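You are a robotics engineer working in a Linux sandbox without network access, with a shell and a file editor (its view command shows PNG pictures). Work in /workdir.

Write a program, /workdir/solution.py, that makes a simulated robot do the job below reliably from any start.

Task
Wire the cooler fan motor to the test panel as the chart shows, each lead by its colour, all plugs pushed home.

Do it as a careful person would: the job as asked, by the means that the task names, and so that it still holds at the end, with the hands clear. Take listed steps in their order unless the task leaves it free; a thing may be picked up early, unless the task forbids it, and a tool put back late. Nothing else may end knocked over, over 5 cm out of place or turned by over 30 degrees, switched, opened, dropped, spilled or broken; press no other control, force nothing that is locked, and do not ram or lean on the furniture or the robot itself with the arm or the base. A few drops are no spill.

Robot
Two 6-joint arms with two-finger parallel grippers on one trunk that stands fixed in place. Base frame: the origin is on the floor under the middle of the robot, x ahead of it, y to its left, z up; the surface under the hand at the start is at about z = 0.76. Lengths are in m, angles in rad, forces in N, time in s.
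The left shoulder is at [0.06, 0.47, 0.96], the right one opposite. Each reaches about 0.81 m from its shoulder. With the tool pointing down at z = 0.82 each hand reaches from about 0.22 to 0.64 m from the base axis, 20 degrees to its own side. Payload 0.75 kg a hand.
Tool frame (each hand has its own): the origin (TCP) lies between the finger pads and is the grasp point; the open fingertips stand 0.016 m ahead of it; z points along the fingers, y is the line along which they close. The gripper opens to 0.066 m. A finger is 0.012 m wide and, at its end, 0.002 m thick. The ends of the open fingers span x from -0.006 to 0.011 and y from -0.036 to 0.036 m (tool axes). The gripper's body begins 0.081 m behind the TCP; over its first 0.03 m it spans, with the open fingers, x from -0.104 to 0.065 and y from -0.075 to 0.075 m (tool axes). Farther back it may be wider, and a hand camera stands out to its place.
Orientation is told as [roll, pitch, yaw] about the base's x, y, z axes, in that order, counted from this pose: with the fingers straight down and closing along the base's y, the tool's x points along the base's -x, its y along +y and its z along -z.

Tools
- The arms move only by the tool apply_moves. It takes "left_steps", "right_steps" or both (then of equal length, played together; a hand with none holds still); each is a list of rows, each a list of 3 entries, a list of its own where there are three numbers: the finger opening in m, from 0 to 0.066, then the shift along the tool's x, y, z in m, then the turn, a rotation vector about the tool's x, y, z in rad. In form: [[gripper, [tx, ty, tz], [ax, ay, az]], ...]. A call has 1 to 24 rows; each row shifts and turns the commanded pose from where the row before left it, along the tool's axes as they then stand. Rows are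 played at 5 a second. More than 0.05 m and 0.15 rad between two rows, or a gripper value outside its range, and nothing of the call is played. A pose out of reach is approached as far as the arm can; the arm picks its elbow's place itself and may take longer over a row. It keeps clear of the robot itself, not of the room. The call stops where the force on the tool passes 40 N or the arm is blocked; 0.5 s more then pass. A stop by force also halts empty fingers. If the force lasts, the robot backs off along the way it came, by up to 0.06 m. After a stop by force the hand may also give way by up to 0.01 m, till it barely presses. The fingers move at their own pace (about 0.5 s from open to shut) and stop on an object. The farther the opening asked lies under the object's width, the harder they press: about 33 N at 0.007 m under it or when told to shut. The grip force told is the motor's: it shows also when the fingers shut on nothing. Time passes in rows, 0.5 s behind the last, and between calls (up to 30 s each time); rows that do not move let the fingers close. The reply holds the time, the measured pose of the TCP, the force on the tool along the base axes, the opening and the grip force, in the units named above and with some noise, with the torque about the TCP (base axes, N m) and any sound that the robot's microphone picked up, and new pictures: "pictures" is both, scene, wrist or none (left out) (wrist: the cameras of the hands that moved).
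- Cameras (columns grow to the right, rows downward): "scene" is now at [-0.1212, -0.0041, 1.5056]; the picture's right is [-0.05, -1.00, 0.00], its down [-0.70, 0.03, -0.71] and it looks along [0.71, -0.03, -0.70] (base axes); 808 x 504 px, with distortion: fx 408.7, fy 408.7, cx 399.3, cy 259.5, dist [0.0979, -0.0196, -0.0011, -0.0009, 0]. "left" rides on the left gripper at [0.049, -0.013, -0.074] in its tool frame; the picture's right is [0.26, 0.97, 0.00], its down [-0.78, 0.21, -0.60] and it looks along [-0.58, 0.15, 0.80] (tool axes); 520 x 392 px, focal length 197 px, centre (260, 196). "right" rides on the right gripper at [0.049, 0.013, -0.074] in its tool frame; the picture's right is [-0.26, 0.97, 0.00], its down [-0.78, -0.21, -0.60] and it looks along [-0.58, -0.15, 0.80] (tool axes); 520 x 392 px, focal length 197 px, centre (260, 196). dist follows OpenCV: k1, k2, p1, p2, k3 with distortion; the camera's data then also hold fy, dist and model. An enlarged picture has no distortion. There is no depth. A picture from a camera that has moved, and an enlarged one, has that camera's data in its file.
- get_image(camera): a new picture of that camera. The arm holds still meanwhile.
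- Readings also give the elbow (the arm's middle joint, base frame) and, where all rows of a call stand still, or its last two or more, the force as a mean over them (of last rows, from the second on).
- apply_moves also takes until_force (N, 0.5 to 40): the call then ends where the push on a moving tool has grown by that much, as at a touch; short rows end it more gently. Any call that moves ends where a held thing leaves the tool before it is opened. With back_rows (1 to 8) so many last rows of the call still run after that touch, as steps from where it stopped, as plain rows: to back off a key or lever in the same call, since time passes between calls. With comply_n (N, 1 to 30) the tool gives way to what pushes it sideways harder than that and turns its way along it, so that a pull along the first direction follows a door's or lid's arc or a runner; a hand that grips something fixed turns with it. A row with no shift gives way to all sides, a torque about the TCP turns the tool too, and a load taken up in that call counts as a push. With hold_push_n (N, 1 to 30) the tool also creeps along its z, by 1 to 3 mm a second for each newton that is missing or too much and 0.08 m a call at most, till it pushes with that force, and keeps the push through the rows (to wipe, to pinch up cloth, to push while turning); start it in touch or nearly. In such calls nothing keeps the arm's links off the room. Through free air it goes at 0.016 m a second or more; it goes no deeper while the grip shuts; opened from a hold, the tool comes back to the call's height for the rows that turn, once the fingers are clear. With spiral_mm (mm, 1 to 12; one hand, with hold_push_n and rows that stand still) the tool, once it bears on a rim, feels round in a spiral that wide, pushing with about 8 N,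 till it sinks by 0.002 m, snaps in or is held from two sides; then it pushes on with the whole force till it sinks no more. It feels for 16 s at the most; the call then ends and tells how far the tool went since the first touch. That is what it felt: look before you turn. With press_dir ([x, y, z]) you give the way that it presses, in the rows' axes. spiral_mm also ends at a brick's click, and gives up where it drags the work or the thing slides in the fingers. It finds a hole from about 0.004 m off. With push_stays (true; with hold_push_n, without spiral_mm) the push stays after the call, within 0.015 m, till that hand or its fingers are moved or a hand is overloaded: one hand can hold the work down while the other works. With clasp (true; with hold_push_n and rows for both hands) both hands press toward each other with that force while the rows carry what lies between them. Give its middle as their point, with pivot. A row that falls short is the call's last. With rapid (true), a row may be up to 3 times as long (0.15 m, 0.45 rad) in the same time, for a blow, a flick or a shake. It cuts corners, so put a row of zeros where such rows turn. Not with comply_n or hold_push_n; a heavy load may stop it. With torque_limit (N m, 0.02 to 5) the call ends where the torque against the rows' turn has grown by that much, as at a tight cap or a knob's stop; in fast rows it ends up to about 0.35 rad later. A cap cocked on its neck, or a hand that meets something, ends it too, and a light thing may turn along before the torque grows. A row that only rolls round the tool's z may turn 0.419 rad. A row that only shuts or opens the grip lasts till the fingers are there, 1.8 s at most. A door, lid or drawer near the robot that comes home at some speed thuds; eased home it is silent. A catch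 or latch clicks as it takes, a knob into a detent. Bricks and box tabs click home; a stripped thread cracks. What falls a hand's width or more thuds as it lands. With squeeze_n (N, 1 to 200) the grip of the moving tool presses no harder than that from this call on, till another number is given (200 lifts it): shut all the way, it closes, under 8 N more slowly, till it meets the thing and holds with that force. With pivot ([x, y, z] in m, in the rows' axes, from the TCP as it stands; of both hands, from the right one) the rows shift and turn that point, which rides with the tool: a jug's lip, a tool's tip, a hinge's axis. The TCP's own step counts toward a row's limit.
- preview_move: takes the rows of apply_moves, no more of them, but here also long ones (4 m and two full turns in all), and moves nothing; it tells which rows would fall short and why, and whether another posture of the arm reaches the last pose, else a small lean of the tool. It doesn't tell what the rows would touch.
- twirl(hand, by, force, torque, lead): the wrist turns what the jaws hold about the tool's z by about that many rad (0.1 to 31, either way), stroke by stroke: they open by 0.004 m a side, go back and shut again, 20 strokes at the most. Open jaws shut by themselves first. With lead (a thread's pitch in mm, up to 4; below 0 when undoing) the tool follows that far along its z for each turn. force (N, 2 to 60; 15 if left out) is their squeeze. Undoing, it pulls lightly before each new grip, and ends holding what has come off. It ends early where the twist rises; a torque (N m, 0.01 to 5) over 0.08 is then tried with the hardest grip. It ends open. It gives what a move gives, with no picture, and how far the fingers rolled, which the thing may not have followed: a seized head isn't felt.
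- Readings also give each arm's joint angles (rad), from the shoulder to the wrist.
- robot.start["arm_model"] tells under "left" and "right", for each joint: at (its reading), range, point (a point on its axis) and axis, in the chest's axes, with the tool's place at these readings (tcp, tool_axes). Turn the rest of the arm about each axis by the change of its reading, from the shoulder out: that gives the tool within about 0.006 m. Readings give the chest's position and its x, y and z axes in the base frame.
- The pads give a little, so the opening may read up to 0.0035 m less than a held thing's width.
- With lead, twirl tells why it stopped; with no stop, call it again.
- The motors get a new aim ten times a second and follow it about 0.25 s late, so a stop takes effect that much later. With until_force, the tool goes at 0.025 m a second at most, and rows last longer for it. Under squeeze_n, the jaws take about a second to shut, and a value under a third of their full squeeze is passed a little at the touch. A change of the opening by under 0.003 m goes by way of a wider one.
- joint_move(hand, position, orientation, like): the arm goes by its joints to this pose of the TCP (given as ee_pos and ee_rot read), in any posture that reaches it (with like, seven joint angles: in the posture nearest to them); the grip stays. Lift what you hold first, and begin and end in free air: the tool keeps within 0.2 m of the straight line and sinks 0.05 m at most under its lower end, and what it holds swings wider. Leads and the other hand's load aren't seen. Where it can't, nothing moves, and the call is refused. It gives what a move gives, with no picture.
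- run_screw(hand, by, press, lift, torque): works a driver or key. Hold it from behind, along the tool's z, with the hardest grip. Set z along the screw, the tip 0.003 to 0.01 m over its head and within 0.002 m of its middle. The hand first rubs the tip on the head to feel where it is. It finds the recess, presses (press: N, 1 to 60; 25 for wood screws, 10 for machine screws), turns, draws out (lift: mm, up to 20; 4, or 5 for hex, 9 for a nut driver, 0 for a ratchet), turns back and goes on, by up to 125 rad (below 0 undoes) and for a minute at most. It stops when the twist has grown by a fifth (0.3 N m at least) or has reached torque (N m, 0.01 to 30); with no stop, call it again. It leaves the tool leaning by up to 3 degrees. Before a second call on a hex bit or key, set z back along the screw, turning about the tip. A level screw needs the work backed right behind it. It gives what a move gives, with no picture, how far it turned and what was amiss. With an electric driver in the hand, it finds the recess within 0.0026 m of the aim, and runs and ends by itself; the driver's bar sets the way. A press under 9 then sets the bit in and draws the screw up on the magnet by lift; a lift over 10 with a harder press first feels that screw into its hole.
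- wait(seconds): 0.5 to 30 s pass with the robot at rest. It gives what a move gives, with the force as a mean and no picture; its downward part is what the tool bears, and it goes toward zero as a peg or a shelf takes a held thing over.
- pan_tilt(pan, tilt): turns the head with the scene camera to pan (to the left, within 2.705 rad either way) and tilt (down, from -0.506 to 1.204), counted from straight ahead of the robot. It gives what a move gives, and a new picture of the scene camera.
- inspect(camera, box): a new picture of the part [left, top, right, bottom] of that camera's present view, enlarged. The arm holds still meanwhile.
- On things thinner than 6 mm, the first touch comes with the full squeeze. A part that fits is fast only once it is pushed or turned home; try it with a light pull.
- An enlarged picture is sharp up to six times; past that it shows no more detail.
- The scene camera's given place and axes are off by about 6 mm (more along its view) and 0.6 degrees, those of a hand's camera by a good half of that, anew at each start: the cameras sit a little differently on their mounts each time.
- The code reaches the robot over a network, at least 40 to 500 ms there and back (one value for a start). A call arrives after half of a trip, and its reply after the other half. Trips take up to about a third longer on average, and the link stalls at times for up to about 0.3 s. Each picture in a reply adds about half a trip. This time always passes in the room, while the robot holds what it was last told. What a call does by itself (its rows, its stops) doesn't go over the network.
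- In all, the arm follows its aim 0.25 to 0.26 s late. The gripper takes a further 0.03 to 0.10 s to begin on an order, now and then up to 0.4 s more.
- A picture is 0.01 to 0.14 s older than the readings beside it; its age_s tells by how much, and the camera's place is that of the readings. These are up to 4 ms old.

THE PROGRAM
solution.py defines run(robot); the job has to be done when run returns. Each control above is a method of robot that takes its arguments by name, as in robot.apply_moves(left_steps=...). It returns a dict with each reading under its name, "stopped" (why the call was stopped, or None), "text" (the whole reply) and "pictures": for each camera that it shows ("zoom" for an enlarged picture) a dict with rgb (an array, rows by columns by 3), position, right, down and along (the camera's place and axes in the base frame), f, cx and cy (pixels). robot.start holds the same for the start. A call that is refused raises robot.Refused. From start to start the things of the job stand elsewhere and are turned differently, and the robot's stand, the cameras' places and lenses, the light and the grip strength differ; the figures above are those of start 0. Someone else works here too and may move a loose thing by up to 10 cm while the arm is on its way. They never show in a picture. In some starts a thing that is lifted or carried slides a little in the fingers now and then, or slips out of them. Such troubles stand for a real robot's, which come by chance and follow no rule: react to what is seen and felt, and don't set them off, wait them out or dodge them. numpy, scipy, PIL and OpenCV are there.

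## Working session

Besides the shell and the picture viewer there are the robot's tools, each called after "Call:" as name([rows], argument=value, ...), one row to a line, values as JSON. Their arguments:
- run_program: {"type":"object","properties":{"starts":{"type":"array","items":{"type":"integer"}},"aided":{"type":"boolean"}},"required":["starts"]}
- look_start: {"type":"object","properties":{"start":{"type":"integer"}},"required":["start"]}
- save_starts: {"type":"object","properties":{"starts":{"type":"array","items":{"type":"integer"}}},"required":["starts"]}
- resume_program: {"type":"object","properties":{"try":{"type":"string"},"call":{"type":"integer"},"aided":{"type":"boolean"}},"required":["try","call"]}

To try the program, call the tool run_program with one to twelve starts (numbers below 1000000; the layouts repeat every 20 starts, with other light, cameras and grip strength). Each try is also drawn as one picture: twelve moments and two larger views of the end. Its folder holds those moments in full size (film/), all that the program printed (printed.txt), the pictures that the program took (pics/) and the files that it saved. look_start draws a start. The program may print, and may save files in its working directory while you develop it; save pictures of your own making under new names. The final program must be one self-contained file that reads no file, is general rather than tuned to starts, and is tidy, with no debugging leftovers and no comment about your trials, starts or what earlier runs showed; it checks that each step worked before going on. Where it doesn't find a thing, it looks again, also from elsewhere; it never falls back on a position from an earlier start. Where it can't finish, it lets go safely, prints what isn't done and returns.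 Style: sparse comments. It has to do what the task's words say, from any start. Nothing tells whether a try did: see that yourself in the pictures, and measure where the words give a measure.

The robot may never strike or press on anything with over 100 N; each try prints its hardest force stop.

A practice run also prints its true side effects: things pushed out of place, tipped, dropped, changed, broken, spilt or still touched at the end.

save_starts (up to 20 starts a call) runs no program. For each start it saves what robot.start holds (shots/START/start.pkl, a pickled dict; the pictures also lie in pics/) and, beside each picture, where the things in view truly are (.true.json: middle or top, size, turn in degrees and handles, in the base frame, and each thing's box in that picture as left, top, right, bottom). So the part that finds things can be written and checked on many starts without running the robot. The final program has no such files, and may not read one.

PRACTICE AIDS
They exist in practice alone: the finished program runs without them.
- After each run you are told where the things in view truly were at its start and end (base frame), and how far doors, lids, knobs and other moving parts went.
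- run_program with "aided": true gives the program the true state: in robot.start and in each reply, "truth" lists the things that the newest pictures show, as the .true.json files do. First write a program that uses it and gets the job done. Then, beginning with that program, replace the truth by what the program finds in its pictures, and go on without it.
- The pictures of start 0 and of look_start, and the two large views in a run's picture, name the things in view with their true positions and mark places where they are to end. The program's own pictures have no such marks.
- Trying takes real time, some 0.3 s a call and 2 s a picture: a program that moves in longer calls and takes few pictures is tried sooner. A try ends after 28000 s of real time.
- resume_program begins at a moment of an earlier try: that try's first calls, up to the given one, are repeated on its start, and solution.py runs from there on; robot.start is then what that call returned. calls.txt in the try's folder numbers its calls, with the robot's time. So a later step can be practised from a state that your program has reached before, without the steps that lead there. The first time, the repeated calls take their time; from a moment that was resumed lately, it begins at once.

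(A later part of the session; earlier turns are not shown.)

```bash
cd /workdir && cat src/a_base* src/b_vision*
```

```text
"""Wires the cooler fan motor to the test panel with four banana leads."""
from collections import namedtuple
from itertools import combinations, product

import cv2
import numpy as np
from scipy.spatial.transform import Rotation

# Leads in working order: the two sockets of each, and its length between the plugs.
CHART = {'yellow': ('RUN', 'OUT'), 'blue': ('START', '2.5 uF'), 'black': ('N', 'COM'), 'red': ('IN', 'L')}
LENGTH = {'yellow': 0.47, 'blue': 0.39, 'red': 0.29, 'black': 0.32}
ROWS = {'panel': (('N', '4 uF', '2.5 uF', 'OUT', 'IN', 'L'), 0.042), 'motor': (('RUN', 'START', 'COM'), 0.040)}
OWNER = {name: unit for unit, (names, _) in ROWS.items() for name in names}
COLOUR = {name: colour for colour, names in CHART.items() for name in names}
PARTNER = {name: other for names in CHART.values() for name, other in (names, names[::-1])}

TABLE, SOCKET_Z, DISC = 0.76, 0.802, 0.0075
FLANK = 0.585  # the arms keep within the robot's own half width, clear of walls
# A plug, measured from the middle of its body.
RADIUS, HALF, TIP, BOOT = 0.00585, 0.0148, 0.0293, 0.024
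HANDS = ('left', 'right')
SIDE = {'left': 1, 'right': -1}
EYE = {hand: np.array([0.049, -0.013 * SIDE[hand], -0.074]) for hand in HANDS}
UP = np.array([0.0, 0.0, 1.0])
DOWNWARD = np.diag([-1.0, 1.0, -1.0])

Plug = namedtuple('Plug', 'centre axis score')


class Setback(Exception):
    """A step did not work; the job goes on from a new look."""


def norm(v):
    return np.linalg.norm(v, axis=-1)


def unit(v):
    return v / np.maximum(norm(v), 1e-12)[..., None]


def ramp(v, low, high):
    return np.clip((v - low) / (high - low), 0, 1)


def spin(vector):
    vector = np.asarray(vector, float)
    return Rotation.from_rotvec(vector.reshape(-1, 3)).as_matrix().reshape(vector.shape + (3,))


def unspin(matrix):
    return Rotation.from_matrix(matrix.reshape(-1, 3, 3)).as_rotvec().reshape(matrix.shape[:-1])


def flip(matrix):
    return np.swapaxes(matrix, -1, -2)


def apply(matrix, v):
    return (matrix @ np.asarray(v)[..., None])[..., 0]


def heading(yaw):
    return np.stack([np.cos(yaw), np.sin(yaw), np.zeros_like(yaw)], -1)


def bearing(v):
    return np.arctan2(v[..., 1], v[..., 0])


def stance(yaw, tilt, roll=0.0):
    """Tool axes with the fingers leaning by tilt toward yaw, then rolled about that heading."""
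    return (spin(np.multiply.outer(yaw, UP)) @ spin(np.multiply.outer(roll, [1.0, 0, 0]))
            @ spin(np.multiply.outer(tilt, [0, -1.0, 0])) @ DOWNWARD)


def between(a, b):
    """The least rotation that takes direction a to direction b."""
    across = np.cross(a, b)
    return spin(unit(across) * np.arctan2(norm(across), np.sum(a * b, -1))[..., None])


class Arm:
    """Kinematics of one arm; every method takes batches."""
    JOINTS = [0, 1, 3, 4, 5, 6]

    def __init__(self, start, hand):
        model = start['arm_model'][hand]
        chest = np.array(start['chest position'])
        self.at, self.range, self.point, self.axis = (
            np.array(model[key], float)[self.JOINTS] for key in ('at', 'range', 'point', 'axis'))
        self.point += chest
        self.axis = unit(self.axis)
        self.tcp = np.array(model['tcp']) + chest
        self.axes = Rotation.from_matrix(np.array(model['tool_axes']).T).as_matrix()
        self.shoulder, elbow, wrist = self.point[[1, 2, 4]]
        upper, fore = elbow - self.shoulder, wrist - elbow
        self.upper, self.fore, self.hand = norm(upper), norm(fore), norm(self.tcp - wrist)
        self.azimuth = bearing(wrist - self.shoulder)
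        self.slopes = [np.arctan2(v[2], v @ heading(self.azimuth)) for v in (upper, fore)]

    def forward(self, q):
        """TCP, tool axes, and each joint's point and axis."""
        turns = spin(self.axis * (q - self.at)[..., None])
        rot, shift = np.broadcast_to(np.eye(3), q.shape[:-1] + (3, 3)), 0.0
        points, axes = [], []
        for j in range(6):
            points.append(rot @ self.point[j] + shift)
            axes.append(rot @ self.axis[j])
            rot = rot @ turns[..., j, :, :]
            shift = points[-1] - rot @ self.point[j]
        return rot @ self.tcp + shift, rot @ self.axes, np.stack(points, -2), np.stack(axes, -2)

    def pose(self, q):
        return self.forward(q)[:2]

    def jacobian(self, q):
        p, _, points, axes = self.forward(q)
        return flip(np.concatenate([np.cross(axes, p[..., None, :] - points), axes], -1))

    def inverse(self, p, rot, branch=1):
        """Joint angles with the wrist bent to the side given by branch (1 or -1)."""
        v = p - self.hand * rot[..., 2] - self.shoulder
        far, rise = norm(v), np.arctan2(v[..., 2], norm(v[..., :2]))
        a, b = self.upper, self.fore
        upper = rise + np.arccos(np.clip((a * a + far ** 2 - b * b) / (2 * a * far), -1, 1)) - self.slopes[0]
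        fore = rise - np.arccos(np.clip((b * b + far ** 2 - a * a) / (2 * b * far), -1, 1)) - self.slopes[1]
        q = np.zeros(v.shape[:-1] + (6,))
        q[..., :3] = self.at[:3] + np.stack([self.axis[0, 2] * (bearing(v) - self.azimuth), -upper, upper - fore], -1)
        _, straight, _, axes = self.forward(q)
        basis = np.stack([axes[..., 3, :], axes[..., 4, :], np.cross(axes[..., 3, :], axes[..., 4, :])], -1)
        m = flip(basis) @ rot @ flip(straight) @ basis
        q[..., 3] = np.arctan2(branch * m[..., 1, 0], -branch * m[..., 2, 0])
        q[..., 4] = branch * np.arctan2(np.hypot(m[..., 1, 0], m[..., 2, 0]), m[..., 0, 0])
        q[..., 5] = np.arctan2(branch * m[..., 0, 1], branch * m[..., 0, 2])
        return q

    def nearest(self, p, rot, like):
        options = np.array([self.inverse(p, rot, branch) for branch in (1, -1)])
        options[..., [3, 5]] += 2 * np.pi * np.round((like - options)[..., [3, 5]] / (2 * np.pi))
        return np.where((norm(options[0] - like) <= norm(options[1] - like))[..., None], options[0], options[1])

    def through(self, points, q):
        """Keeps the wrist angles of q and solves the first three joints for these TCP points."""
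        q = q.copy()
        for _ in range(7):
            jac = self.jacobian(q)[..., :3, :3]
            step = apply(flip(jac) @ np.linalg.inv(jac @ flip(jac) + 1e-4 * np.eye(3)), points - self.pose(q)[0])
            q[..., :3] += np.clip(step, -0.4, 0.4)
        return q

    def bend(self, q):
        return q[..., 2] - self.at[2] + self.slopes[0] - self.slopes[1]

    def slack(self, q):
        """How far, in rad, the joints are from their stops and the elbow from straight."""
        stops = np.minimum(q - self.range[:, 0], self.range[:, 1] - q).min(-1)
        return np.minimum(stops, self.bend(q) - 0.3)

    def loads(self, q):
        """Relative gravity torques at the joints."""
        p, _, points, axes = self.forward(q)
        masses = np.stack([points[..., 2, :], points[..., 4, :], (p + points[..., 4, :]) / 2], -2)
        weights = np.array([[0, 0, 0], [0.8, 0.6, 0.9], [0, 1.2, 1.8], [0, 0, 8], [0, 0, 8], [0, 0, 0]])
        levers = weights @ masses - weights.sum(1)[:, None] * points
        return np.sum(axes * np.cross(levers, -UP), -1)


class View:
    """A picture with its camera; hand and q tell the arm that it rides on."""

    def __init__(self, picture, hand=None, q=None, opening=0.0):
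        self.hand, self.q, self.opening, self.tool = hand, q, opening, None
        self.image = picture['rgb'].astype(np.float32)
        self.f, self.middle = picture['f'], np.array([picture['cx'], picture['cy']])
        axes = Rotation.from_matrix(np.array([picture[key] for key in ('right', 'down', 'along')])).as_matrix()
        self.told = self.place, self.axes = np.array(picture['position'], float), axes
        self.masks = {}

    def project(self, points, pose=None):
        place, axes = pose or (self.place, self.axes)
        v = (points - place[..., None, :] if pose else points - place) @ flip(axes)
        return self.middle + self.f * v[..., :2] / np.maximum(v[..., 2:], 1e-3)

    def at_height(self, pixels, z):
        rays = np.concatenate([(pixels - self.middle) / self.f, np.ones(pixels.shape[:-1] + (1,))], -1) @ self.axes
        return self.place + rays * (z - self.place[2]) / np.minimum(rays[..., 2:], -1e-3)

    def shows(self, pixels, border=0):
        return np.all((pixels >= border) & (pixels <= np.array(self.image.shape[1::-1]) - 1 - border), -1)

    def scale(self, point):
        """Pixels per metre at a point."""
        return self.f / max((point - self.place) @ self.axes[2], 0.01)

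    def behind_fingers(self, points, margin=0.0, flare=0.2):
        if self.hand is None:
            return np.zeros(points.shape[:-1], bool)
        p, rot = self.tool
        eye, local = (self.place - p) @ rot, (points - p) @ rot
        share = np.linspace(0.04, 0.105, 27) / norm(local - eye)[..., None]
        x, y, z = np.moveaxis(eye + np.minimum(share, 1)[..., None] * (local - eye)[..., None, :], -1, 0)
        return np.any((np.abs(y) > max(self.opening / 2, RADIUS + 0.0001) - margin) & (z < 0.017 + margin)
                      & (np.abs(x - 0.002) < 0.007 + margin + flare * (0.016 - z)), -1)

    def mask(self, colour):
        if colour not in self.masks:
            self.masks[colour] = likeness(cv2.GaussianBlur(self.image, (0, 0), 0.7), colour)
        return self.masks[colour]


class World:
    """Kalman filter over the errors of the cameras and arms and the poses of motor and panel."""
    WANDER = np.array([0.002, 0.002, 0.002, 0.004, 0.004, 0.004])

    def __init__(self, arms):
        self.arms = arms
        spreads = {'scene': [0.006] * 3 + [0.011] * 3, 'panel': [0.1, 0.1, 0.3], 'motor': [0.1, 0.1, 0.3]}
        for hand in HANDS:
            spreads[hand, 'offset'] = [0.015] * 3 + [0.035] * 3
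            spreads[hand, 'flex'] = [1e-6] + [0.008] * 4 + [1e-6]
            spreads[hand, 'wander'] = self.WANDER
            spreads[hand, 'mount'] = [0.0035] * 3 + [0.005] * 3
        ends = np.cumsum([len(s) for s in spreads.values()])
        self.part = {key: slice(end - len(s), end) for (key, s), end in zip(spreads.items(), ends)}
        self.cov = np.diag(np.concatenate(list(spreads.values())) ** 2)
        self.x = np.zeros(len(self.cov))
        self.last = {hand: arm.at for hand, arm in arms.items()}

    def memory(self, hand, q):
        return np.exp(-norm(q - self.last[hand]) / 0.4)

    def error(self, hand, q, x=None):
        """True joint angles less the readings q."""
        x = self.x if x is None else x
        offset, flex, wander = (x[..., self.part[hand, key]] for key in ('offset', 'flex', 'wander'))
        return offset + flex * self.arms[hand].loads(q) + wander * self.memory(hand, q)[..., None]

    def tool(self, hand, q, x=None):
        return self.arms[hand].pose(q + self.error(hand, q, x))

    def camera(self, view, x):
        place, axes = view.told
        if view.hand is None:
            shift = x[..., self.part['scene']]
            return place + shift[..., :3], axes @ flip(spin(shift[..., 3:]))
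        mount = x[..., self.part[view.hand, 'mount']]
        p0, rot0 = self.arms[view.hand].pose(view.q)
        p, rot = self.tool(view.hand, view.q, x)
        return p + apply(rot, (place - p0) @ rot0 + mount[..., :3]), axes @ rot0 @ flip(rot @ spin(mount[..., 3:]))

    def settle(self, view):
        view.place, view.axes = self.camera(view, self.x)
        if view.hand:
            view.tool = self.tool(view.hand, view.q)
        return view

    def frame(self, name):
        """Middle of the socket row, the direction into its face, and the direction to the left."""
        x, y, yaw = self.x[self.part[OWNER.get(name, name)]]
        return np.array([x, y, SOCKET_Z]), heading(yaw), heading(yaw + np.pi / 2)

    def socket(self, name, x=None):
        pose = (self.x if x is None else x)[..., self.part[OWNER[name]]]
        names, pitch = ROWS[OWNER[name]]
        along = pitch * ((len(names) - 1) / 2 - names.index(name))
        return pose * [1, 1, 0] + SOCKET_Z * UP + along * heading(pose[..., 2] + np.pi / 2)

    def loosen(self, name, spread):
        part = self.part[name]
        self.cov[part, part] += np.diag(np.square(spread))

    def reset(self, name, pose):
        part = self.part[name]
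        self.x[part] = pose
        self.cov[part], self.cov[:, part] = 0, 0
        self.loosen(name, [0.012, 0.012, 0.05])

    def arrive(self, hand, q):
        """What the arm's model misses at one posture fades as the arm moves on."""
        keep, part = self.memory(hand, q), self.part[hand, 'wander']
        self.x[part] *= keep
        self.cov[part] *= keep
        self.cov[:, part] *= keep
        self.loosen((hand, 'wander'), self.WANDER * np.sqrt(1 - keep ** 2))
        self.last[hand] = q

    def pixels(self, view, names):
        def predict(x):
            points = np.stack([self.socket(name, x) for name in names], -2)
            return view.project(points, self.camera(view, x)).reshape(len(x), -1)
        return predict

    @staticmethod
    def linearise(predict, x):
        values = predict(np.vstack([x, x + 1e-6 * np.eye(len(x))]))
        return values[0], (values[1:] - values[0]).T / 1e-6

    def update(self, predict, seen, noise):
        x = self.x
        for _ in range(4):
            value, jac = self.linearise(predict, x)
            gain = self.cov @ jac.T @ np.linalg.inv(jac @ self.cov @ jac.T + noise ** 2 * np.eye(len(value)))
            x = self.x + gain @ (seen - value + jac @ (x - self.x))
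        self.x, self.cov = x, self.cov - gain @ jac @ self.cov
        self.cov = (self.cov + self.cov.T) / 2

    def learn(self, view, found, noise=0.0002):
        """Takes in sockets seen at these pixels, less those that do not fit with the rest."""
        names, before = list(found), (self.x, self.cov)
        while names:
            spread = max(0.3, noise * view.scale(self.socket(names[0])))
            predict, seen = self.pixels(view, names), np.ravel([found[name] for name in names])
            self.update(predict, seen, spread)
            value, jac = self.linearise(predict, self.x)
            misfit = (seen - value) ** 2 / (spread ** 2 - np.sum(jac @ self.cov * jac, 1))
            if len(names) < 4 or misfit.max() < 20:
                break
            names.pop(misfit.argmax() // 2)
            self.x, self.cov = before
        self.settle(view)

    def learn_mount(self, view, point, pixel):
        """Takes in a point of the hand, given in tool axes, seen at this pixel."""
        def predict(x):
            p, rot = self.tool(view.hand, view.q, x)
            return view.project((p + rot @ point)[:, None], self.camera(view, x))[:, 0]
        self.update(predict, pixel, 0.8)

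    def match(self, view, blobs, names):
        """The largest consistent pairing of dark discs with these sockets."""
        if not len(blobs) or not names:
            return {}
        mean, jac = self.linearise(self.pixels(view, names), self.x)
        scales = np.array([view.scale(self.socket(name)) for name in names])
< truncated lines 336-444 >
...cumsum(sample(mask, line), 1), ((0, 0), (1, 0)))
    steps = (2 * sums[:, w:-w] - sums[:, :-2 * w] - sums[:, 2 * w:]) / w
    best = np.argmax(steps - 0.2 * np.abs(np.arange(-n, n + 1)) / n, 1)
    strength = steps[np.arange(len(best)), best] * view.shows(pixels, 3)
    span = 3 if w > 2 else 2
    near = best[:, None] - n + np.arange(-span, span + 0.1, 0.5)
    colours = sample(view.image, pixels[:, None] + near[..., None] * normals[:, None])
    change = colours[:, :1] - colours[:, -1:]
    inside = np.clip(np.sum((colours - colours[:, -1:]) * change, -1) / (np.sum(change ** 2, -1) + 1), 0, 1)
    return best - n - span - 0.25 + 0.5 * inside.sum(1), strength


def fit_disc(view, centre, left, reach):
    """Fits the rim of a partly hidden socket near centre; gives its middle and the share of rim seen."""
    scale = view.scale(centre)
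    grey = cv2.GaussianBlur(view.image.min(2), (0, 0), 0.7)
    plane = np.array([left, UP])
    angles = np.linspace(0, 2 * np.pi, 40, endpoint=False)
    ring = np.stack([np.cos(angles), np.sin(angles)], -1) @ plane
    grid = np.arange(-reach, reach + 1e-6, 0.0005)
    places = centre + np.array(list(product(grid, grid))) @ plane
    light = np.percentile(sample(grey, view.project(places[::7, None] + 1.4 * DISC * ring)), 95)
    dark = ramp(grey, 0.85 * light, 0.45 * light).astype(np.float32)
    inner, deep, outer = (sample(dark, view.project(places[:, None] + k * DISC * ring)) for k in (0.87, 0.7, 1.14))
    centre = places[np.mean(np.maximum(np.minimum(inner, deep) - outer, 0), 1).argmax()]
    for search in (0.0012, 0.0008, 0.0006):
        pixels = view.project(centre + DISC * ring)
        tangents = np.roll(pixels, -1, 0) - np.roll(pixels, 1, 0)
        normals = unit(tangents[:, ::-1] * [1, -1])
        normals *= np.sign(np.sum(normals * (pixels - view.project(centre)), -1))[:, None]
        offsets, strength = edges(view, dark, pixels, normals, max(2, search * scale), 0.0006 * scale)
        weights = (strength > 0.4) / (1 + (offsets / max(1, search * scale / 2)) ** 2)
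        jac = normals @ (view.project(centre + 1e-5 * plane) - view.project(centre)).T / 1e-5
        centre = centre + np.linalg.solve(jac.T * weights @ jac + 1e6 * np.eye(2), jac.T * weights @ offsets) @ plane
    return centre, np.mean((strength > 0.4) & (np.abs(offsets) < max(1, 0.0004 * scale)))


def outline(view, centre, axis):
    """Points on a plug's silhouette, and for each a second point that gives the contour's direction."""
    eye = view.place - centre
    ahead = eye @ axis
    toward = unit(eye - ahead * axis)
    across = np.cross(axis, toward)
    graze = np.arccos(min(0.9, RADIUS / (eye @ toward)))
    stations = []
    for sign in (1, -1):
        stations += [(s, RADIUS, sign * graze, 1e-4, 0, 0) for s in np.linspace(-0.013, 0.0135, 14)]
        stations += [(-HALF - k * (BOOT - HALF), 0.004 - 0.0014 * k, sign * graze, 1e-4, 1.65e-5, 0)
                     for k in np.linspace(0.3, 0.9, 5)]
        hidden_end = sign * ahead < HALF
        arc = np.linspace(-0.9, 0.9, 15) * graze if hidden_end else np.pi + np.linspace(-0.9, 0.9, 15) * (np.pi - graze)
        stations += [(sign * HALF, RADIUS - 0.0003, angle, 0, 0, 0.02) for angle in arc]
    stations = np.array(stations)

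    def place(s, r, angle):
        return centre + s[:, None] * axis + r[:, None] * (np.cos(angle)[:, None] * toward + np.sin(angle)[:, None] * across)

    points, beside = place(*stations[:, :3].T), place(*(stations[:, :3] + stations[:, 3:]).T)
    circle = np.linspace(0, 2 * np.pi, 16)
    pixels, clear = view.project(points), np.ones(len(points), bool)
    for rings, own in (([(-HALF, RADIUS), (HALF, RADIUS)], stations[:, 1] > 0.005),
                       ([(-HALF, 0.0042), (-BOOT, 0.003), (-0.034, 0.003)], stations[:, 1] < 0.005),
                       ([(HALF, 0.002), (TIP, 0.002)], np.full(len(points), ahead < HALF))):
        hull = cv2.convexHull(view.project(np.vstack([place(s + 0 * circle, r + 0 * circle, circle)
                                                      for s, r in rings])).astype(np.float32))
        clear &= own | np.array([cv2.pointPolygonTest(hull, (float(u), float(v)), True) < -1 for u, v in pixels])
    inward = centre + np.clip(stations[:, :1], -BOOT, HALF) * np.where(stations[:, 5:] > 0, 0.5, 1) * axis
    return points[clear], beside[clear], inward[clear]


def fit_plug(view, colour, start, frame, spread, tail=0.0):
    """Fits a plug's silhouette. spread holds how far it may lie from start: along the three rows of
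    frame (the first is its axis), and in turn toward the other two. tail is the rear end's share of the score."""
    centre, axis = start.centre, start.axis
    scale = view.scale(centre)
    prior = np.diag(1 / np.square(spread))
    state = np.zeros(5)
    for search in (0.005, 0.004, 0.003, 0.002, 0.0012, 0.0008, 0.0008):
        points, beside, inward = outline(view, centre, axis)
        seen = ~view.behind_fingers(points, flare=0 if colour in ('grey', 'dark') else 0.1)
        points, beside, inward = points[seen], beside[seen], inward[seen]
        if len(points) < 8:
            return Plug(centre, axis, 0.0)
        pixels = view.project(points)
        normals = unit((view.project(beside) - pixels)[:, ::-1] * [1, -1])
        normals *= np.sign(np.sum(normals * (pixels - view.project(inward)), -1))[:, None]
        offsets, strength = edges(view, view.mask(colour), pixels, normals, max(2, search * scale), 0.0008 * scale)
        lever = ((points - centre) @ axis)[:, None]
        moves = [np.broadcast_to(row, points.shape) for row in frame] + [lever * row for row in frame[1:]]
        jac = np.stack([np.sum((view.project(points + 1e-5 * m) - pixels) * normals, -1) for m in moves], -1) / 1e-5
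        noise, step = max(0.6, 0.25 * search * scale), np.zeros(5)
        for k in range(3):
            weights = ramp(strength, 0.2, 0.5) / (noise ** 2 * (1 + 3 * (k == 0)) + (offsets - jac @ step) ** 2)
            step = np.linalg.solve(jac.T * weights @ jac + prior, jac.T * weights @ offsets - prior @ state)
        state += step
        centre, axis = start.centre + state[:3] @ frame, unit(start.axis + state[3:] @ frame[1:])
    good, rear = (strength > 0.3) & (np.abs(offsets - jac @ step) < max(1, 0.0004 * scale)), lever[:, 0] < -0.011
    return Plug(centre, axis, (1 - tail) * good.mean() + tail * good[rear].sum() / max(rear.sum(), 12))


def level_frame(axis):
    left = unit(np.cross(UP, axis))
    return np.array([axis, left, np.cross(axis, left)])


def patch(s, t):
    return np.array(list(product(s, t)), float) * 0.001


# Where a lying plug shows its colour and where it does not, in its own axes.
STENCIL = [(patch(np.arange(-12, 13, 4), (-4, -2, 0, 2, 4)), 1.0), (patch((-28, -25, -22, -19), (0,)), 0.3),
           (patch(np.arange(-12, 13, 4), (-10.5, 10.5)), -0.7), (patch((22, 25), (-4, 0, 4)), -0.6),
           (patch((-27, -24), (-7, 7)), -0.3)]


def lying_plugs(view, colour, low, high):
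    """Plugs of this colour that lie on the table between the corners low and high, the clearest first."""
    z = TABLE + RADIUS
    xs, ys = (np.arange(a - 0.03, b + 0.03, 0.001) for a, b in zip(low[:2], high[:2]))
    grid = np.stack(np.meshgrid(xs, ys, z), -1)[:, :, 0]
    pixels = view.project(grid)
    top = sample(view.mask(colour), pixels) * view.shows(pixels).astype(np.float32)
    thick, wide = cv2.blur(top, (9, 9)), cv2.blur(top, (41, 41))
    likely = (thick > 0.55) & (wide < 0.6) & np.all((grid[..., :2] > low[:2]) & (grid[..., :2] < high[:2]), -1)
    likely = likely[::2, ::2]
    likely[likely] = ~view.behind_fingers(grid[::2, ::2][likely], 0.003)
    cells = np.argwhere(likely)[:20000, ::-1] * 2.0
    if not len(cells):
        return []
    yaws = np.radians(np.arange(0, 360, 10))
    offsets = np.vstack([points for points, _ in STENCIL]) * 1000
    weights = np.concatenate([np.full(len(points), weight / len(points)) for points, weight in STENCIL])
    scores = np.array([sample(top, cells[:, None] + offsets @ spin(yaw * UP)[:2, :2].T) @ weights for yaw in yaws])
    plugs = []
    for _ in range(8):
        k, i = np.unravel_index(scores.argmax(), scores.shape)
        if scores[k, i] < 0.62:
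            break
        guess = Plug(grid[int(cells[i, 1]), int(cells[i, 0])], heading(yaws[k]), scores[k, i])
        gaps = (cells - cells[i]) @ level_frame(guess.axis)[:2, :2].T
        scores[:, (np.abs(gaps[:, 0]) < 24) & (np.abs(gaps[:, 1]) < 8)] = 0
        plug = fit_plug(view, colour, guess, level_frame(guess.axis), [0.004, 0.004, 1e-5, 0.15, 0.01])
        if plug.score > 0.4:
            plugs.append(plug._replace(score=(plug.score + guess.score / 1.3) / 2))
    return sorted(plugs, key=lambda plug: -plug.score)


def propped(view, colour, plug):
    """Fits a lying plug again, allowing for a stiff wire that holds its tail off the table."""
    fits, ray = [], plug.centre - view.place
    for dip in (0, 0.14, 0.28, 0.42, -0.14):
        axis = np.cos(dip) * unit(plug.axis * [1, 1, 0]) - np.sin(dip) * UP
        height = TABLE + max(RADIUS * np.cos(dip) + HALF * abs(np.sin(dip)), 0.002 + TIP * np.sin(dip))
        start = Plug(view.place + ray * (height - view.place[2]) / ray[2], axis, 0)
        fits.append(fit_plug(view, colour, start, level_frame(axis), [0.004, 0.004, 0.001, 0.15, 0.06 if dip else 0.02]))
    best = max(fits, key=lambda fit: fit.score - 0.25 * abs(fit.axis[2]))
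    return best if best.score > plug.score + 0.06 else plug


def refind(view, colour, plug, reach):
    """The lying plug that is within reach of where it was seen before, if there is one."""
    frame, found = level_frame(unit(plug.axis * [1, 1, 0])), []
    for look in LOOKS[colour]:
        fits = lying_plugs(view, look, plug.centre - reach, plug.centre + reach)
        if not fits:
            fit = fit_plug(view, look, plug, frame, [0.004, 0.004, 0.003, 0.1, 0.05])
            fits = [fit._replace(score=fit.score - 0.1)]
        found += [(norm(fit.centre - plug.centre) - 0.04 * fit.score, look, fit) for fit in fits
                  if fit.score > 0.55 and fit.axis @ frame[0] > 0.85]
        if any(fit.score > 0.8 for _, _, fit in found):
            break
    return propped(view, *min(found, key=lambda entry: entry[0])[1:]) if found else None


def held_plug(view, colour, guess):
    """Finds the plug between the fingers; guess and result are in tool axes."""
    p, rot = view.tool
    looks = ('grey', 'dark') if colour == 'black' else (colour,)
    frame = np.array([guess.axis, [0, 1, 0], np.cross(guess.axis, [0, 1, 0])]) @ rot.T
    start = Plug(p + rot @ guess.centre, frame[0], 0)
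    give = 0.04 if colour == 'black' else 0.07
    same = [fit_plug(view, look, start, frame, [0.003, 0.001, 0.002, 0.02, give], 0.5) for look in looks]
    fits = [(fit.score + 0.08, fit) for fit in same]
    for slide, pitch, look in product((0, -0.005, 0.005, -0.011, 0.011), (0, -0.2, 0.2, -0.45, 0.45), looks):
        if max(fit.score for _, fit in fits) > 0.85:
            break
        axis = rot @ spin([0, pitch, 0]) @ guess.axis
        frame = np.array([axis, rot[:, 1], np.cross(axis, rot[:, 1])])
        start = Plug(p + rot @ guess.centre + slide * axis, axis, 0)
        fit = fit_plug(view, look, start, frame, [0.006, 0.001, 0.002, 0.02, 0.15], 0.5)
        fits.append((fit.score - 0.1 * abs(pitch) - 3 * abs(slide), fit))
    best = max(fits, key=lambda pair: pair[0])[1]
    return Plug((best.centre - p) @ rot, best.axis @ rot, best.score)


def fingertip(views, side):
    """The corner of an open finger in tool axes, its pixel, and how clearly the views show it."""
    corner = np.array([0.0084, side * 0.0334, 0.016])
    p, rot = views[0].tool
    pixel, *ends = views[0].project(p + (corner + np.array([[0, 0, 0], [-5, 0, 0], [1, 2.3 * side, -5]]) / 1000) @ rot.T)
    ways = unit(ends - pixel)
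    grid = pixel + np.array(list(product(np.arange(-32, 32.1, 0.5), repeat=2)))
    total = 0
    for view, (way, other) in product(views, (ways, ways[::-1])):
        bright, out = np.log(view.image.max(2) + 20), 1.2 * unit(way * (way @ other) - other)
        line = grid[:, None] + np.arange(2.0, 14)[:, None] * way
        total = total + np.clip(sample(bright, line + out) - sample(bright, line - out), -0.3, 1).mean(1)
    return corner, grid[total.argmax()], total.max() / (2 * len(views))


class TableMap:
    """What the head camera shows of the table, as maps with cells of 2 mm."""
    CELL, LOW, HIGH = 0.002, np.array([0.12, -0.7]), np.array([0.8, 0.7])

    def __init__(self, views, hidden):
        self.view = views[0]
        xs, ys = (np.arange(a, b, self.CELL) for a, b in zip(self.LOW, self.HIGH))
        self.grid = np.stack(np.meshgrid(xs, ys, TABLE + 0.002, indexing='ij'), -1)[:, :, 0]
        self.leads = {colour: np.zeros(self.grid.shape[:2], bool) for colour in CHART}
        self.bare = np.zeros(self.grid.shape[:2], bool)
        for view in views:
            pixels = view.project(self.grid)
            shown = view.shows(pixels)
            top = sample(cv2.GaussianBlur(view.image, (0, 0), 1), pixels) + 5
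            tint = np.log(top[..., :2] / top[..., 1:])
            wood = shown & (tint[..., 0] > 0.2) & (tint[..., 1] > 0)
            if wood.any():
                usual, light = np.median(tint[wood], 0), np.median(top[wood][:, 0])
                self.bare |= shown & (norm(tint - usual) < 0.3) & (top[..., 0] > 0.45 * light)
            for colour in CHART:
                self.leads[colour] |= shown & (sample(view.mask(colour), pixels) > 0.5)
        share = self.bare[xs < 0.5][:, np.abs(ys) < 0.3].mean(1)
        self.edge = xs[np.argmax(share >= 0.8 * share.max())]
        disc = cv2.getStructuringElement(cv2.MORPH_ELLIPSE, (11, 11))
        solid = cv2.morphologyEx((~self.bare).astype(np.uint8), cv2.MORPH_OPEN, disc) > 0
        shade = cv2.resize(hidden(self.grid[2::5, 2::5], 0.012).astype(np.uint8), self.bare.shape[::-1]) > 0
        self.things = solid & ~shade & (self.grid[..., 0] > 0.24)
        for mask in self.leads.values():
            mask &= ~solid & ~shade

    def at(self, layer, points):
        cells = np.clip(np.round((points[..., :2] - self.LOW) / self.CELL).astype(int), 0, np.array(layer.shape) - 1)
        return layer[cells[..., 0], cells[..., 1]]

    def around(self, points):
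        """The share of bare table on a ring round each point."""
        return self.at(self.bare, points[..., None, :] + 0.03 * heading(np.linspace(0, 6, 22))).mean(-1)

    def room(self, taken):
        return cv2.distanceTransform((~taken).astype(np.uint8), cv2.DIST_L2, 3) * self.CELL

    def may_be_filled(self, points):
        """Whether something standing on the table could reach up to these points."""
        eye = self.view.place
        behind = eye + (points - eye) * (TABLE - eye[2]) / (points[..., 2:] - eye[2])
        return self.at(self.things, points) & self.at(self.things, behind) & self.at(self.things, (points + behind) / 2)
```

```bash
cd /workdir && sed -n 330,360p src/a_base.py && sed -n 1,90p src/b_vision.py && cat src/c_motion.py
```

```text
    def match(self, view, blobs, names):
        """The largest consistent pairing of dark discs with these sockets."""
        if not len(blobs) or not names:
            return {}
        mean, jac = self.linearise(self.pixels(view, names), self.x)
        scales = np.array([view.scale(self.socket(name)) for name in names])
        cov = jac @ self.cov @ jac.T + np.diag(np.repeat(np.maximum(0.6, 0.0005 * scales), 2) ** 2)
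        sized = np.abs(np.log(blobs[:, 2] / (2 * DISC * scales[:, None]))) < 0.33
        rows = np.arange(2 * len(names)).reshape(-1, 2)

        def distances(mean, cov):
            gaps = blobs[:, :2] - mean.reshape(-1, 1, 2)
            inverse = np.linalg.inv(cov[rows[:, :, None], rows[:, None, :]])
            return np.where(sized, np.sum(gaps @ inverse * gaps, -1), np.inf)

        best, best_score = {}, 0
        for i, j in np.argwhere(distances(mean, cov) < 16):
            m, c, pairs, score = mean, cov, {}, 0
            while True:
                score += 1 - distances(m, c)[i, j] / 40
                pairs[i] = j
                gain = c[:, rows[i]] @ np.linalg.inv(c[np.ix_(rows[i], rows[i])])
                m, c = m + gain @ (blobs[j, :2] - m[rows[i]]), c - gain @ c[rows[i]] + 1e-6 * np.eye(len(c))
                rest = distances(m, c)
                rest[list(pairs)] = rest[:, list(pairs.values())] = np.inf
                i, j = np.unravel_index(rest.argmin(), rest.shape)
                if rest[i, j] > 16:
                    break
            if score > best_score:
                best, best_score = pairs, score
        return {names[i]: blobs[j, :2] for i, j in best.items()}


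# The ways in which a plug of a colour may show.
LOOKS = {'yellow': ('bleached', 'yellow'), 'blue': ('blue',), 'black': ('black', 'grey', 'dark'), 'red': ('red',)}


def sample(image, pixels):
    flat = np.asarray(pixels, np.float32).reshape(-1, pixels.shape[-2], 2)
    values = cv2.remap(image, flat[..., 0], flat[..., 1], cv2.INTER_LINEAR, borderMode=cv2.BORDER_REPLICATE)
    return values.reshape(pixels.shape[:-1] + image.shape[2:])


def likeness(image, colour):
    """How much each pixel looks like a lead of this colour, from 0 to 1."""
    r, g, b = np.moveaxis(image, -1, 0)
    top = image.max(-1) + 8
    if colour == 'red':
        return ramp((r - 2 * g + b) / (r + g + b + 20), 0.17, 0.33) * ramp((r - b) / top, 0.15, 0.3)
    if colour == 'yellow':
        green = g / (r + 1)
        return ramp((np.minimum(r, g) - b) / (g + 8) + 0.18 * ramp(green, 0.75, 0.92), 0.4, 0.58) * ramp(green, 0.45, 0.58)
    if colour == 'bleached':
        yellow = likeness(image, 'yellow')
        return np.maximum(yellow, ramp(g, 230, 250) * cv2.dilate(yellow, np.ones((41, 41), np.uint8)))
    if colour == 'blue':
        return ramp((b - r) / top, 0.15, 0.4)
    if colour == 'dark':
        return ramp(top, 140, 65)
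    tint = (r - b) / (r + b + 25)
    if colour == 'grey':
        return ramp(np.abs(tint), 0.24, 0.12) * ramp(top, 235, 105)
    r0, _, b0 = np.moveaxis(cv2.medianBlur(image.astype(np.uint8), 91).astype(np.float32), -1, 0)
    usual, shade = (r0 - b0) / (r0 + b0 + 25), r / (r0 + 1)
    dark = ramp(shade, 0.7, 0.45) * ramp(tint - usual / 2, 0.12, 0.04)
    shiny = ramp(shade, 1.3, 0.9) * ramp(tint - usual / 2, 0.03, -0.04) * ramp(usual, 0.1, 0.2)
    return np.maximum(dark, shiny) * ramp(tint, -0.25, -0.15)


def dark_discs(view):
    """Dark ellipses on a light ground, as rows of column, row and long diameter."""
    grey = cv2.GaussianBlur(view.image.mean(2), (0, 0), 0.6)
    ground = cv2.morphologyEx(grey, cv2.MORPH_CLOSE, np.ones((41, 41), np.uint8))
    found = []
    for level in (0.7, 0.55, 0.82, 0.9):
        dark = ((grey < level * ground) & (ground > 90)).astype(np.uint8)
        for outline in cv2.findContours(dark, cv2.RETR_CCOMP, cv2.CHAIN_APPROX_NONE)[0]:
            area = -cv2.contourArea(outline, True)
            if not 10 <= len(outline) <= 300 or area < 8:
                continue
            centre, sizes, _ = cv2.fitEllipse(outline)
            solid = cv2.contourArea(cv2.convexHull(outline)) < 1.12 * area + 2
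            if solid and min(sizes) > 1 and abs(4 * area / (np.pi * sizes[0] * sizes[1]) - 1) < 0.08:
                if all(np.hypot(centre[0] - u, centre[1] - v) > 3 for u, v, _ in found):
                    found.append((*centre, max(sizes) + 1))
    return np.array(found).reshape(-1, 3)


def find_row(view, blobs, name, free):
    """Searches the whole picture for a unit's row of free sockets; gives its pose and their pixels."""
    names, pitch = ROWS[name]
    points = view.at_height(blobs[:, :2], SOCKET_Z)
    keep = [i for i, p in enumerate(points)
            if norm(p[:2]) < 1 and abs(np.log(blobs[i, 2] / (2 * DISC * view.scale(p)))) < 0.2]
    blobs, points = blobs[keep], points[keep]
    along = np.array([pitch * ((len(names) - 1) / 2 - names.index(socket)) for socket in free])
    best, best_score = (None, {}), 0
    for a, b, (i, j) in product(points, points, combinations(range(len(free)), 2)):
        step = (a - b) / (along[i] - along[j])
        if abs(norm(step) - 1) < 0.045 and step[1] > 0.6:
            middle = a - along[i] * step
            gaps = norm(middle + along[:, None, None] * step - points)
            score = np.sum(ramp(gaps.min(1), 0.003, 0)) - 5 * abs(norm(step) - 1)
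            if score > best_score:
                found = {socket: blobs[gap.argmin(), :2] for socket, gap in zip(free, gaps) if gap.min() < 0.003}
                best, best_score = (np.array([*middle[:2], bearing(step) - np.pi / 2]), found), score
    return best


def edges(view, mask, pixels, normals, reach, width):
    """Along each outward normal: the offset in pixels at which the mask falls off, and how clearly."""
    n, w = int(np.ceil(reach)), max(2, int(round(width)))
    offsets = np.arange(-n - w, n + w) + 0.5
    line = pixels[:, None] + offsets[:, None] * normals[:, None]
    sums = np.pad(np.cumsum(sample(mask, line), 1), ((0, 0), (1, 0)))
    steps = (2 * sums[:, w:-w] - sums[:, :-2 * w] - sums[:, 2 * w:]) / w
    best = np.argmax(steps - 0.2 * np.abs(np.arange(-n, n + 1)) / n, 1)
    strength = steps[np.arange(len(best)), best] * view.shows(pixels, 3)
    span = 3 if w > 2 else 2
    near = best[:, None] - n + np.arange(-span, span + 0.1, 0.5)
    colours = sample(view.image, pixels[:, None] + near[..., None] * normals[:, None])


def hand_spheres(opening):
    """The hand as rows of x, y, z, radius in tool axes; the first two are the fingertips."""
    half = opening / 2
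    rows = [(0.002, s * (half + y), z, r) for y, z, r in
            ((0.001, 0.009, 0.007), (0.005, -0.014, 0.011), (0.018, -0.05, 0.021)) for s in (1, -1)]
    rows += [(x, y, -0.097, 0.017) for x in (-0.02, 0.012) for y in (-0.06, -0.02, 0.02, 0.06)]
    rows += [(-0.093, y, z, 0.013) for y in (-0.011, 0.011) for z in (-0.092, -0.114)]
    rows += [(-0.06, 0, -0.108, 0.025), (0.054, 0, -0.082, 0.012), (0, 0, -0.125, 0.036), (0, 0, -0.165, 0.033),
             (0, 0, -0.2, 0.038)]
    return np.array(rows)


def box_distance(points, low, high):
    gaps = np.maximum(np.subtract(low, points), np.subtract(points, high))
    return norm(np.maximum(gaps, 0)) + np.minimum(gaps.max(-1), 0)


def post_distance(points, centre, radius, top):
    gaps = np.stack([norm(points[..., :2] - centre) - radius, points[..., 2] - top], -1)
    return norm(np.maximum(gaps, 0)) + np.minimum(gaps.max(-1), 0)


def penalty(value, enough, weight=1.0):
    return weight * (np.maximum(enough - value, 0) / enough) ** 2


class Rig:
    """Moves the arms clear of the things on the table, and takes pictures."""
    FRICTION = np.array([0.003, 0.012, 0.007, 0.003, 0.005, 0.004])
    STIFFNESS = np.array([65.0, 280, 280, 80, 150, 10])

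    def __init__(self, robot):
        self.robot, self.state = robot, robot.start
        self.arms = {hand: Arm(robot.start, hand) for hand in HANDS}
        self.world = World(self.arms)
        self.lag = {hand: np.zeros(6) for hand in HANDS}
        self.opening = {hand: 0.066 for hand in HANDS}
        self.held = {hand: None for hand in HANDS}
        self.seated, self.heard = set(), []
        self.located, self.scene, self.views, self.table = False, None, [], None

    def joints(self, hand):
        arm, q = self.arms[hand], np.array(self.state[hand + '_joint angles'])[Arm.JOINTS]
        p, rot = arm.pose(q)
        read = Rotation.from_euler('xyz', self.state[hand + '_ee_rot']).as_matrix() @ DOWNWARD
        miss = np.r_[self.state[hand + '_ee_pos'] - p, unspin(read @ rot.T)]
        jac, weights = arm.jacobian(q), np.array([25.0] * 3 + [1.0] * 3)
        return q + np.linalg.solve(jac.T * weights @ jac + 0.1 * np.eye(6), jac.T * weights @ miss)

    def tool(self, hand):
        return self.world.tool(hand, self.joints(hand))

    def width(self, hand):
        return self.state[hand + '_gripper_width']

    def solve(self, hand, p, rot):
        """The readings at which the tool truly stands at this pose."""
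        q = self.arms[hand].inverse(p, rot)
        return q - self.world.error(hand, q)

    def body(self, hand, q, opening, held=None):
        p, rot, points, _ = self.arms[hand].forward(q)
        spheres = hand_spheres(opening)
        spheres[19, 1] = EYE[hand][1]
        if held:
            spheres = np.vstack([[[*(held.centre + s * held.axis), RADIUS] for s in (TIP - RADIUS, -HALF)], spheres])
        forearm = points[..., 4:5, :] + np.array([[0.2], [0.4], [0.6]]) * (points[..., 2:3, :] - points[..., 4:5, :])
        centres = np.concatenate([p[..., None, :] + spheres[:, :3] @ flip(rot), forearm], -2)
        return centres, np.r_[spheres[:, 3], [0.038] * 3]

    def distance(self, points, plugs=()):
        """From these points to the panel with its chart, the motor, and the plugs in the named sockets."""
        if not self.located:
            return points[..., 2] - 1.0
        found = []
        for name in ROWS:
            origin, inward, left = self.world.frame(name)
            local = (points - origin * [1, 1, 0]) @ np.array([inward, left, UP]).T
            if name == 'panel':
                found.append(box_distance(local, [0, -0.135, 0], [0.125, 0.135, 0.834]))
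                local[..., 0] -= 0.17 * (local[..., 2] - 0.834)
                found.append(box_distance(local, [0.04, -0.135, 0], [0.06, 0.135, 1.02]))
                found.append(box_distance(local, [0.04, -0.135, 0], [0.125, 0.135, 0.845]))
                found.append(box_distance(local, [0.04, -0.09, 0], [0.11, 0.09, 0.96]))
            else:
                found.append(box_distance(local, [0, -0.064, 0], [0.027, 0.064, 0.83]))
                found.append(box_distance(local, [0, -0.056, 0], [0.13, 0.056, 0.772]))
                found += [post_distance(local, [0.075, 0], r, top) for r, top in ((0.048, 0.888), (0.016, 0.9), (0.005, 0.926))]
        for name in plugs:
            inward, v = self.world.frame(name)[1], points - self.world.socket(name)
            found.append(norm(v - np.clip(v @ inward, -0.08, 0)[..., None] * inward) - RADIUS)
        return np.min(found, 0)

    def clearance(self, hand, q, opening, held=None, close=False, skip=None):
        """Least distance of the arm from everything, for the readings q; close is for work with the fingertips."""
        centres, radii = self.body(hand, q + self.world.error(hand, q), opening, held)
        fingers = 6 if held else 4
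        gaps = self.distance(centres, self.seated - {skip}) - radii
        gaps[..., :fingers] += 0.014 * close
        return np.minimum(gaps.min(-1), (centres[..., 2] - radii - TABLE)[..., fingers:].min(-1))

    def leeway(self, hand, q, opening):
        """How much nearer the arm may come to the robot's own platform, or go out past the robot's side."""
        centres, radii = self.body(hand, q, opening)
        platform = box_distance(centres, [-1, -1, 0], [0.153, 1, 0.815]) - radii - 0.032
        elbow = self.arms[hand].forward(q)[2][..., 2, 1]
        return np.minimum(np.minimum(platform, FLANK - np.abs(centres[..., 1]) - radii).min(-1), FLANK - np.abs(elbow) - 0.06)

    def strain(self, hand, q, opening, **options):
        """The cost of working in a posture; infinite where it cannot be taken."""
        slack, leeway = self.arms[hand].slack(q), self.leeway(hand, q, opening)
        clear = self.clearance(hand, q, opening, **options)
        cost = (penalty(clear, 0.022, 5) + penalty(leeway, 0.02, 3) + penalty(slack, 0.3, 1.5)
                + penalty(np.abs(q[..., 4]), 0.4, 3))
        return np.where((slack > 0.05) & (leeway > 0.001) & (clear > 0.006), cost, np.inf)

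    def softness(self, hand, q, direction):
        """How far the tool trails its command for each newton that it pushes in this direction."""
        return np.sum((direction @ self.arms[hand].jacobian(q)[..., :3, :]) ** 2 / self.STIFFNESS, -1)

    def rows(self, hand, path, pace):
        """Eased rows along a joint path, each leading by what the joints' friction holds back.
        At pace 0 they fill one call."""
        arm, start = self.arms[hand], self.joints(hand)
        p, rot = arm.pose(path)
        efforts = np.max([norm(np.diff(p, axis=0)) / 0.046, norm(unspin(flip(rot[:-1]) @ rot[1:])) / 0.14,
                          np.abs(np.diff(path, axis=0)).max(1) / 0.17], 0)
        marks = np.r_[0, np.cumsum(efforts + 1e-9)]
        count = int(1.5 * marks[-1] / pace) + 2 if pace else 24
        while True:
            t = np.arange(1, count + 1) / count
            aims = np.array([np.interp(marks[-1] * t * t * (3 - 2 * t), marks, column) for column in path.T]).T
            commands, lag = [start + self.lag[hand]], self.lag[hand]
            for aim, step in zip(aims, np.diff(np.vstack([start, aims]), axis=0)):
                lag = lag + (self.FRICTION * np.sign(step) - lag) * np.minimum(1, np.abs(step) / 0.001)
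                commands.append(aim + lag)
            p, rot = arm.pose(np.array(commands))
            shifts, turns = apply(flip(rot[:-1]), np.diff(p, axis=0)), unspin(flip(rot[:-1]) @ rot[1:])
            if norm(shifts).max() < 0.0495 and norm(turns).max() < 0.148:
                return [[self.opening[hand], s.tolist(), a.tolist()] for s, a in zip(shifts, turns)], commands[-1], lag
            count += 1

    def send(self, hand, rows, **options):
        try:
            self.state = self.robot.apply_moves(**{hand + '_steps': rows}, **options)
        except self.robot.Refused as refusal:
            raise Setback(f'a move was refused: {refusal}')
        self.heard += [sound for sound in ('snap', 'pop') if sound in str(self.state.get('heard'))]
        if self.held[hand] and self.width(hand) < 0.005:
            self.held[hand] = None
            raise Setback('the plug slipped out of the fingers')
        return self.state

    def follow(self, hand, path, pace=1.0, **options):
        """Plays a joint path; tells whether a touch that was asked for ended it."""
        start = self.joints(hand)
        path = np.vstack([start, path])
        rows, command, lag = self.rows(hand, path, pace)
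        if len(rows) > 24:
            fine = np.linspace(0, len(path) - 1, 2 * len(path) - 1)
            path = np.array([np.interp(fine, np.arange(len(path)), column) for column in path.T]).T
            half = len(path) // 2
            return self.follow(hand, path[1:half + 1], pace, **options) or self.follow(hand, path[half + 1:], pace, **options)
        reply = self.send(hand, rows, **options)
        end = self.joints(hand)
        if reply['stopped'] and 'until_force' in options:
            self.lag[hand] = lag
            return True
        astray = norm(self.arms[hand].pose(end)[0] - self.arms[hand].pose(path[-1])[0]) > 0.03
        if reply['stopped'] or astray:
            self.lag[hand] = np.zeros(6)
            raise Setback(f'the {hand} arm did not get through')
        tracked = np.clip(command - end, -1.6 * self.FRICTION, 1.6 * self.FRICTION)
        self.lag[hand] = np.where(np.abs(end - start) > 2.5 * self.FRICTION, lag, tracked)
        return False

    def line(self, hand, p, rot=None, pace=0.6, **options):
        """Takes the tool straight to a true pose."""
        q = self.joints(hand)
        p0, rot0 = self.world.tool(hand, q)
        turn = np.zeros(3) if rot is None else unspin(rot @ rot0.T)
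        path, true = [], q + self.world.error(hand, q)
        for t in np.linspace(0.125, 1, 8):
            true = self.arms[hand].nearest(p0 + t * (p - p0), spin(t * turn) @ rot0, true)
            q = true - self.world.error(hand, q)
            q = true - self.world.error(hand, q)
            path.append(q)
        if self.arms[hand].slack(np.array(path)).min() < min(0, self.arms[hand].slack(self.joints(hand)) - 0.02):
            raise Setback(f'the {hand} arm cannot reach there')
        return self.follow(hand, path, pace, **options)

    def glide(self, hand, goal, pace):
        """Takes the TCP straight to where it stands at the readings goal, while the wrist turns evenly."""
        arm, start, t = self.arms[hand], self.joints(hand), np.linspace(0, 1, 13)[1:, None]
        p0, p1 = arm.pose(np.array([start, goal]))[0]
        self.follow(hand, arm.through(p0 + t * (p1 - p0), start + t * (goal - start)), pace)

    def shift_aim(self, hand, change):
        """Moves the joints' aim by a small step, whether or not the joints can follow."""
        aim = self.joints(hand) + self.lag[hand]
        (p0, p1), (rot0, rot1) = self.arms[hand].pose(np.array([aim, aim + change]))
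        row = [self.opening[hand], (rot0.T @ (p1 - p0) / 2).tolist(), (unspin(rot0.T @ rot1) / 2).tolist()]
        reply = self.send(hand, [row, row])
        self.lag[hand] = (aim + change - self.joints(hand)) * (not reply['stopped'])
        return reply

    def travel(self, hand, goal, pace=1.0, opening=None, anchor=None, berth=0.04):
        """Takes the arm to the readings goal along the best of many arcs; anchor is where a held lead ends."""
        arm, start, held = self.arms[hand], self.joints(hand), self.held[hand]
        if opening is not None:
            self.opening[hand] = opening
        width = max(self.opening[hand], self.width(hand))
        p0, p1 = arm.pose(np.array([start, goal]))[0]
        t = np.linspace(0, 1, 25)[:, None]
        blend = np.hstack([(1 - t) ** 3, 3 * t * (1 - t) ** 2, 3 * t * t * (1 - t), t ** 3])

        def shortfall(gaps):
            ends = np.minimum(gaps[:, :1] + 0.3 * t.T, gaps[:, -1:] + 0.3 * (1 - t.T))
            return np.maximum(np.minimum(berth, ends) - gaps, 0).max(1)

        def best(lifts, backs, outs, timings):
            points, shares = [], []
            for lift, back, out, timing in product(lifts, backs, outs, timings):
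                offset = np.array([-back, SIDE[hand] * out, lift])
                controls = np.array([p0, p0 + 0.15 * (p1 - p0) + offset, p1 - 0.15 * (p1 - p0) + offset, p1])
                if lift:
                    controls[1:3, 2] = np.maximum(controls[1:3, 2], max(p0[2], p1[2]))
                points.append(blend @ controls)
                shares.append(t ** timing if timing >= 1 else 1 - (1 - t) ** (1 / timing))
            points, guess = np.array(points), start + t * (goal - start) + 0 * np.array(shares)
            guess[..., 3:] = (start + np.array(shares) * (goal - start))[..., 3:]
            paths = arm.through(points, guess)
            clear, leeway = self.clearance(hand, paths, width, held), self.leeway(hand, paths, width)
            short = shortfall(clear)
            if held:
                short += 0.5 * shortfall(self.distance(points * [1, 1, 0] + (TABLE + 0.02) * UP))
            if anchor is not None:
                far = norm(points - anchor)
                short += 0.3 * (far.max(1) - far[:, [0, -1]].max(1))
            faults = (np.maximum(np.minimum(0.01, leeway[:, [0, -1]].min(1) - 0.001) - leeway.min(1), 0)
                      + norm(arm.pose(paths)[0] - points).max(1) + 0.1 * np.maximum(-arm.slack(paths).min(1), 0))
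            cost = (norm(np.diff(points, axis=1)).sum(1) + 0.1 * norm(np.diff(paths, axis=1)).sum(1) + 20 * short
                    + 600 * short ** 2 + 100 * faults)
            return paths[cost.argmin()], (short + faults)[cost.argmin()]

        path, fault = best((0, 0.04), (0, 0.05), (0,), (1,))
        if fault > 0.004:
            path, fault = best((0, 0.05, 0.12, 0.22), (0, 0.07, 0.16), (0, 0.1, 0.22), (0.4, 1, 2.5))
        self.follow(hand, path[1:], pace)

    def grip(self, hand, opening):
        self.opening[hand] = opening
        if opening > 0:
            self.held[hand] = None
        self.send(hand, [[opening, [0, 0, 0], [0, 0, 0]]])

    def rest(self, hand):
        return self.solve(hand, np.array([0.29, 0.44 * SIDE[hand], 1.1]), DOWNWARD)

    def park(self, hand):
        if norm(self.joints(hand) - self.rest(hand)) > 0.15:
            self.travel(hand, self.rest(hand))

    def glance(self, hand):
        q = self.joints(hand)
        self.world.arrive(hand, q)
        return self.world.settle(View(self.robot.get_image(camera=hand)['pictures'][hand], hand, q, self.width(hand)))

    def zoom(self, hand, point, power):
        """An enlarged picture from a hand's camera, centred near a point."""
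        q, first = self.joints(hand), self.robot.start['pictures'][hand]
        self.world.arrive(hand, q)
        p, rot = self.world.tool(hand, q)
        p0, rot0 = self.arms[hand].pose(self.arms[hand].at)
        place = p0 + rot0 @ ((point - p) @ rot - self.world.x[self.world.part[hand, 'mount']][:3])
        box = zoom_box(View(first).project(place), first, power)
        return self.world.settle(View(self.robot.inspect(camera=hand, box=box)['pictures']['zoom'], hand, q, self.width(hand)))


def zoom_box(pixel, picture, power):
    size = np.array(picture['rgb'].shape[1::-1])
    half = size / (2 * power)
    middle = np.clip(pixel, half, size - half)
    return [int(round(v)) for v in (*(middle - half), *(middle + half))]
```

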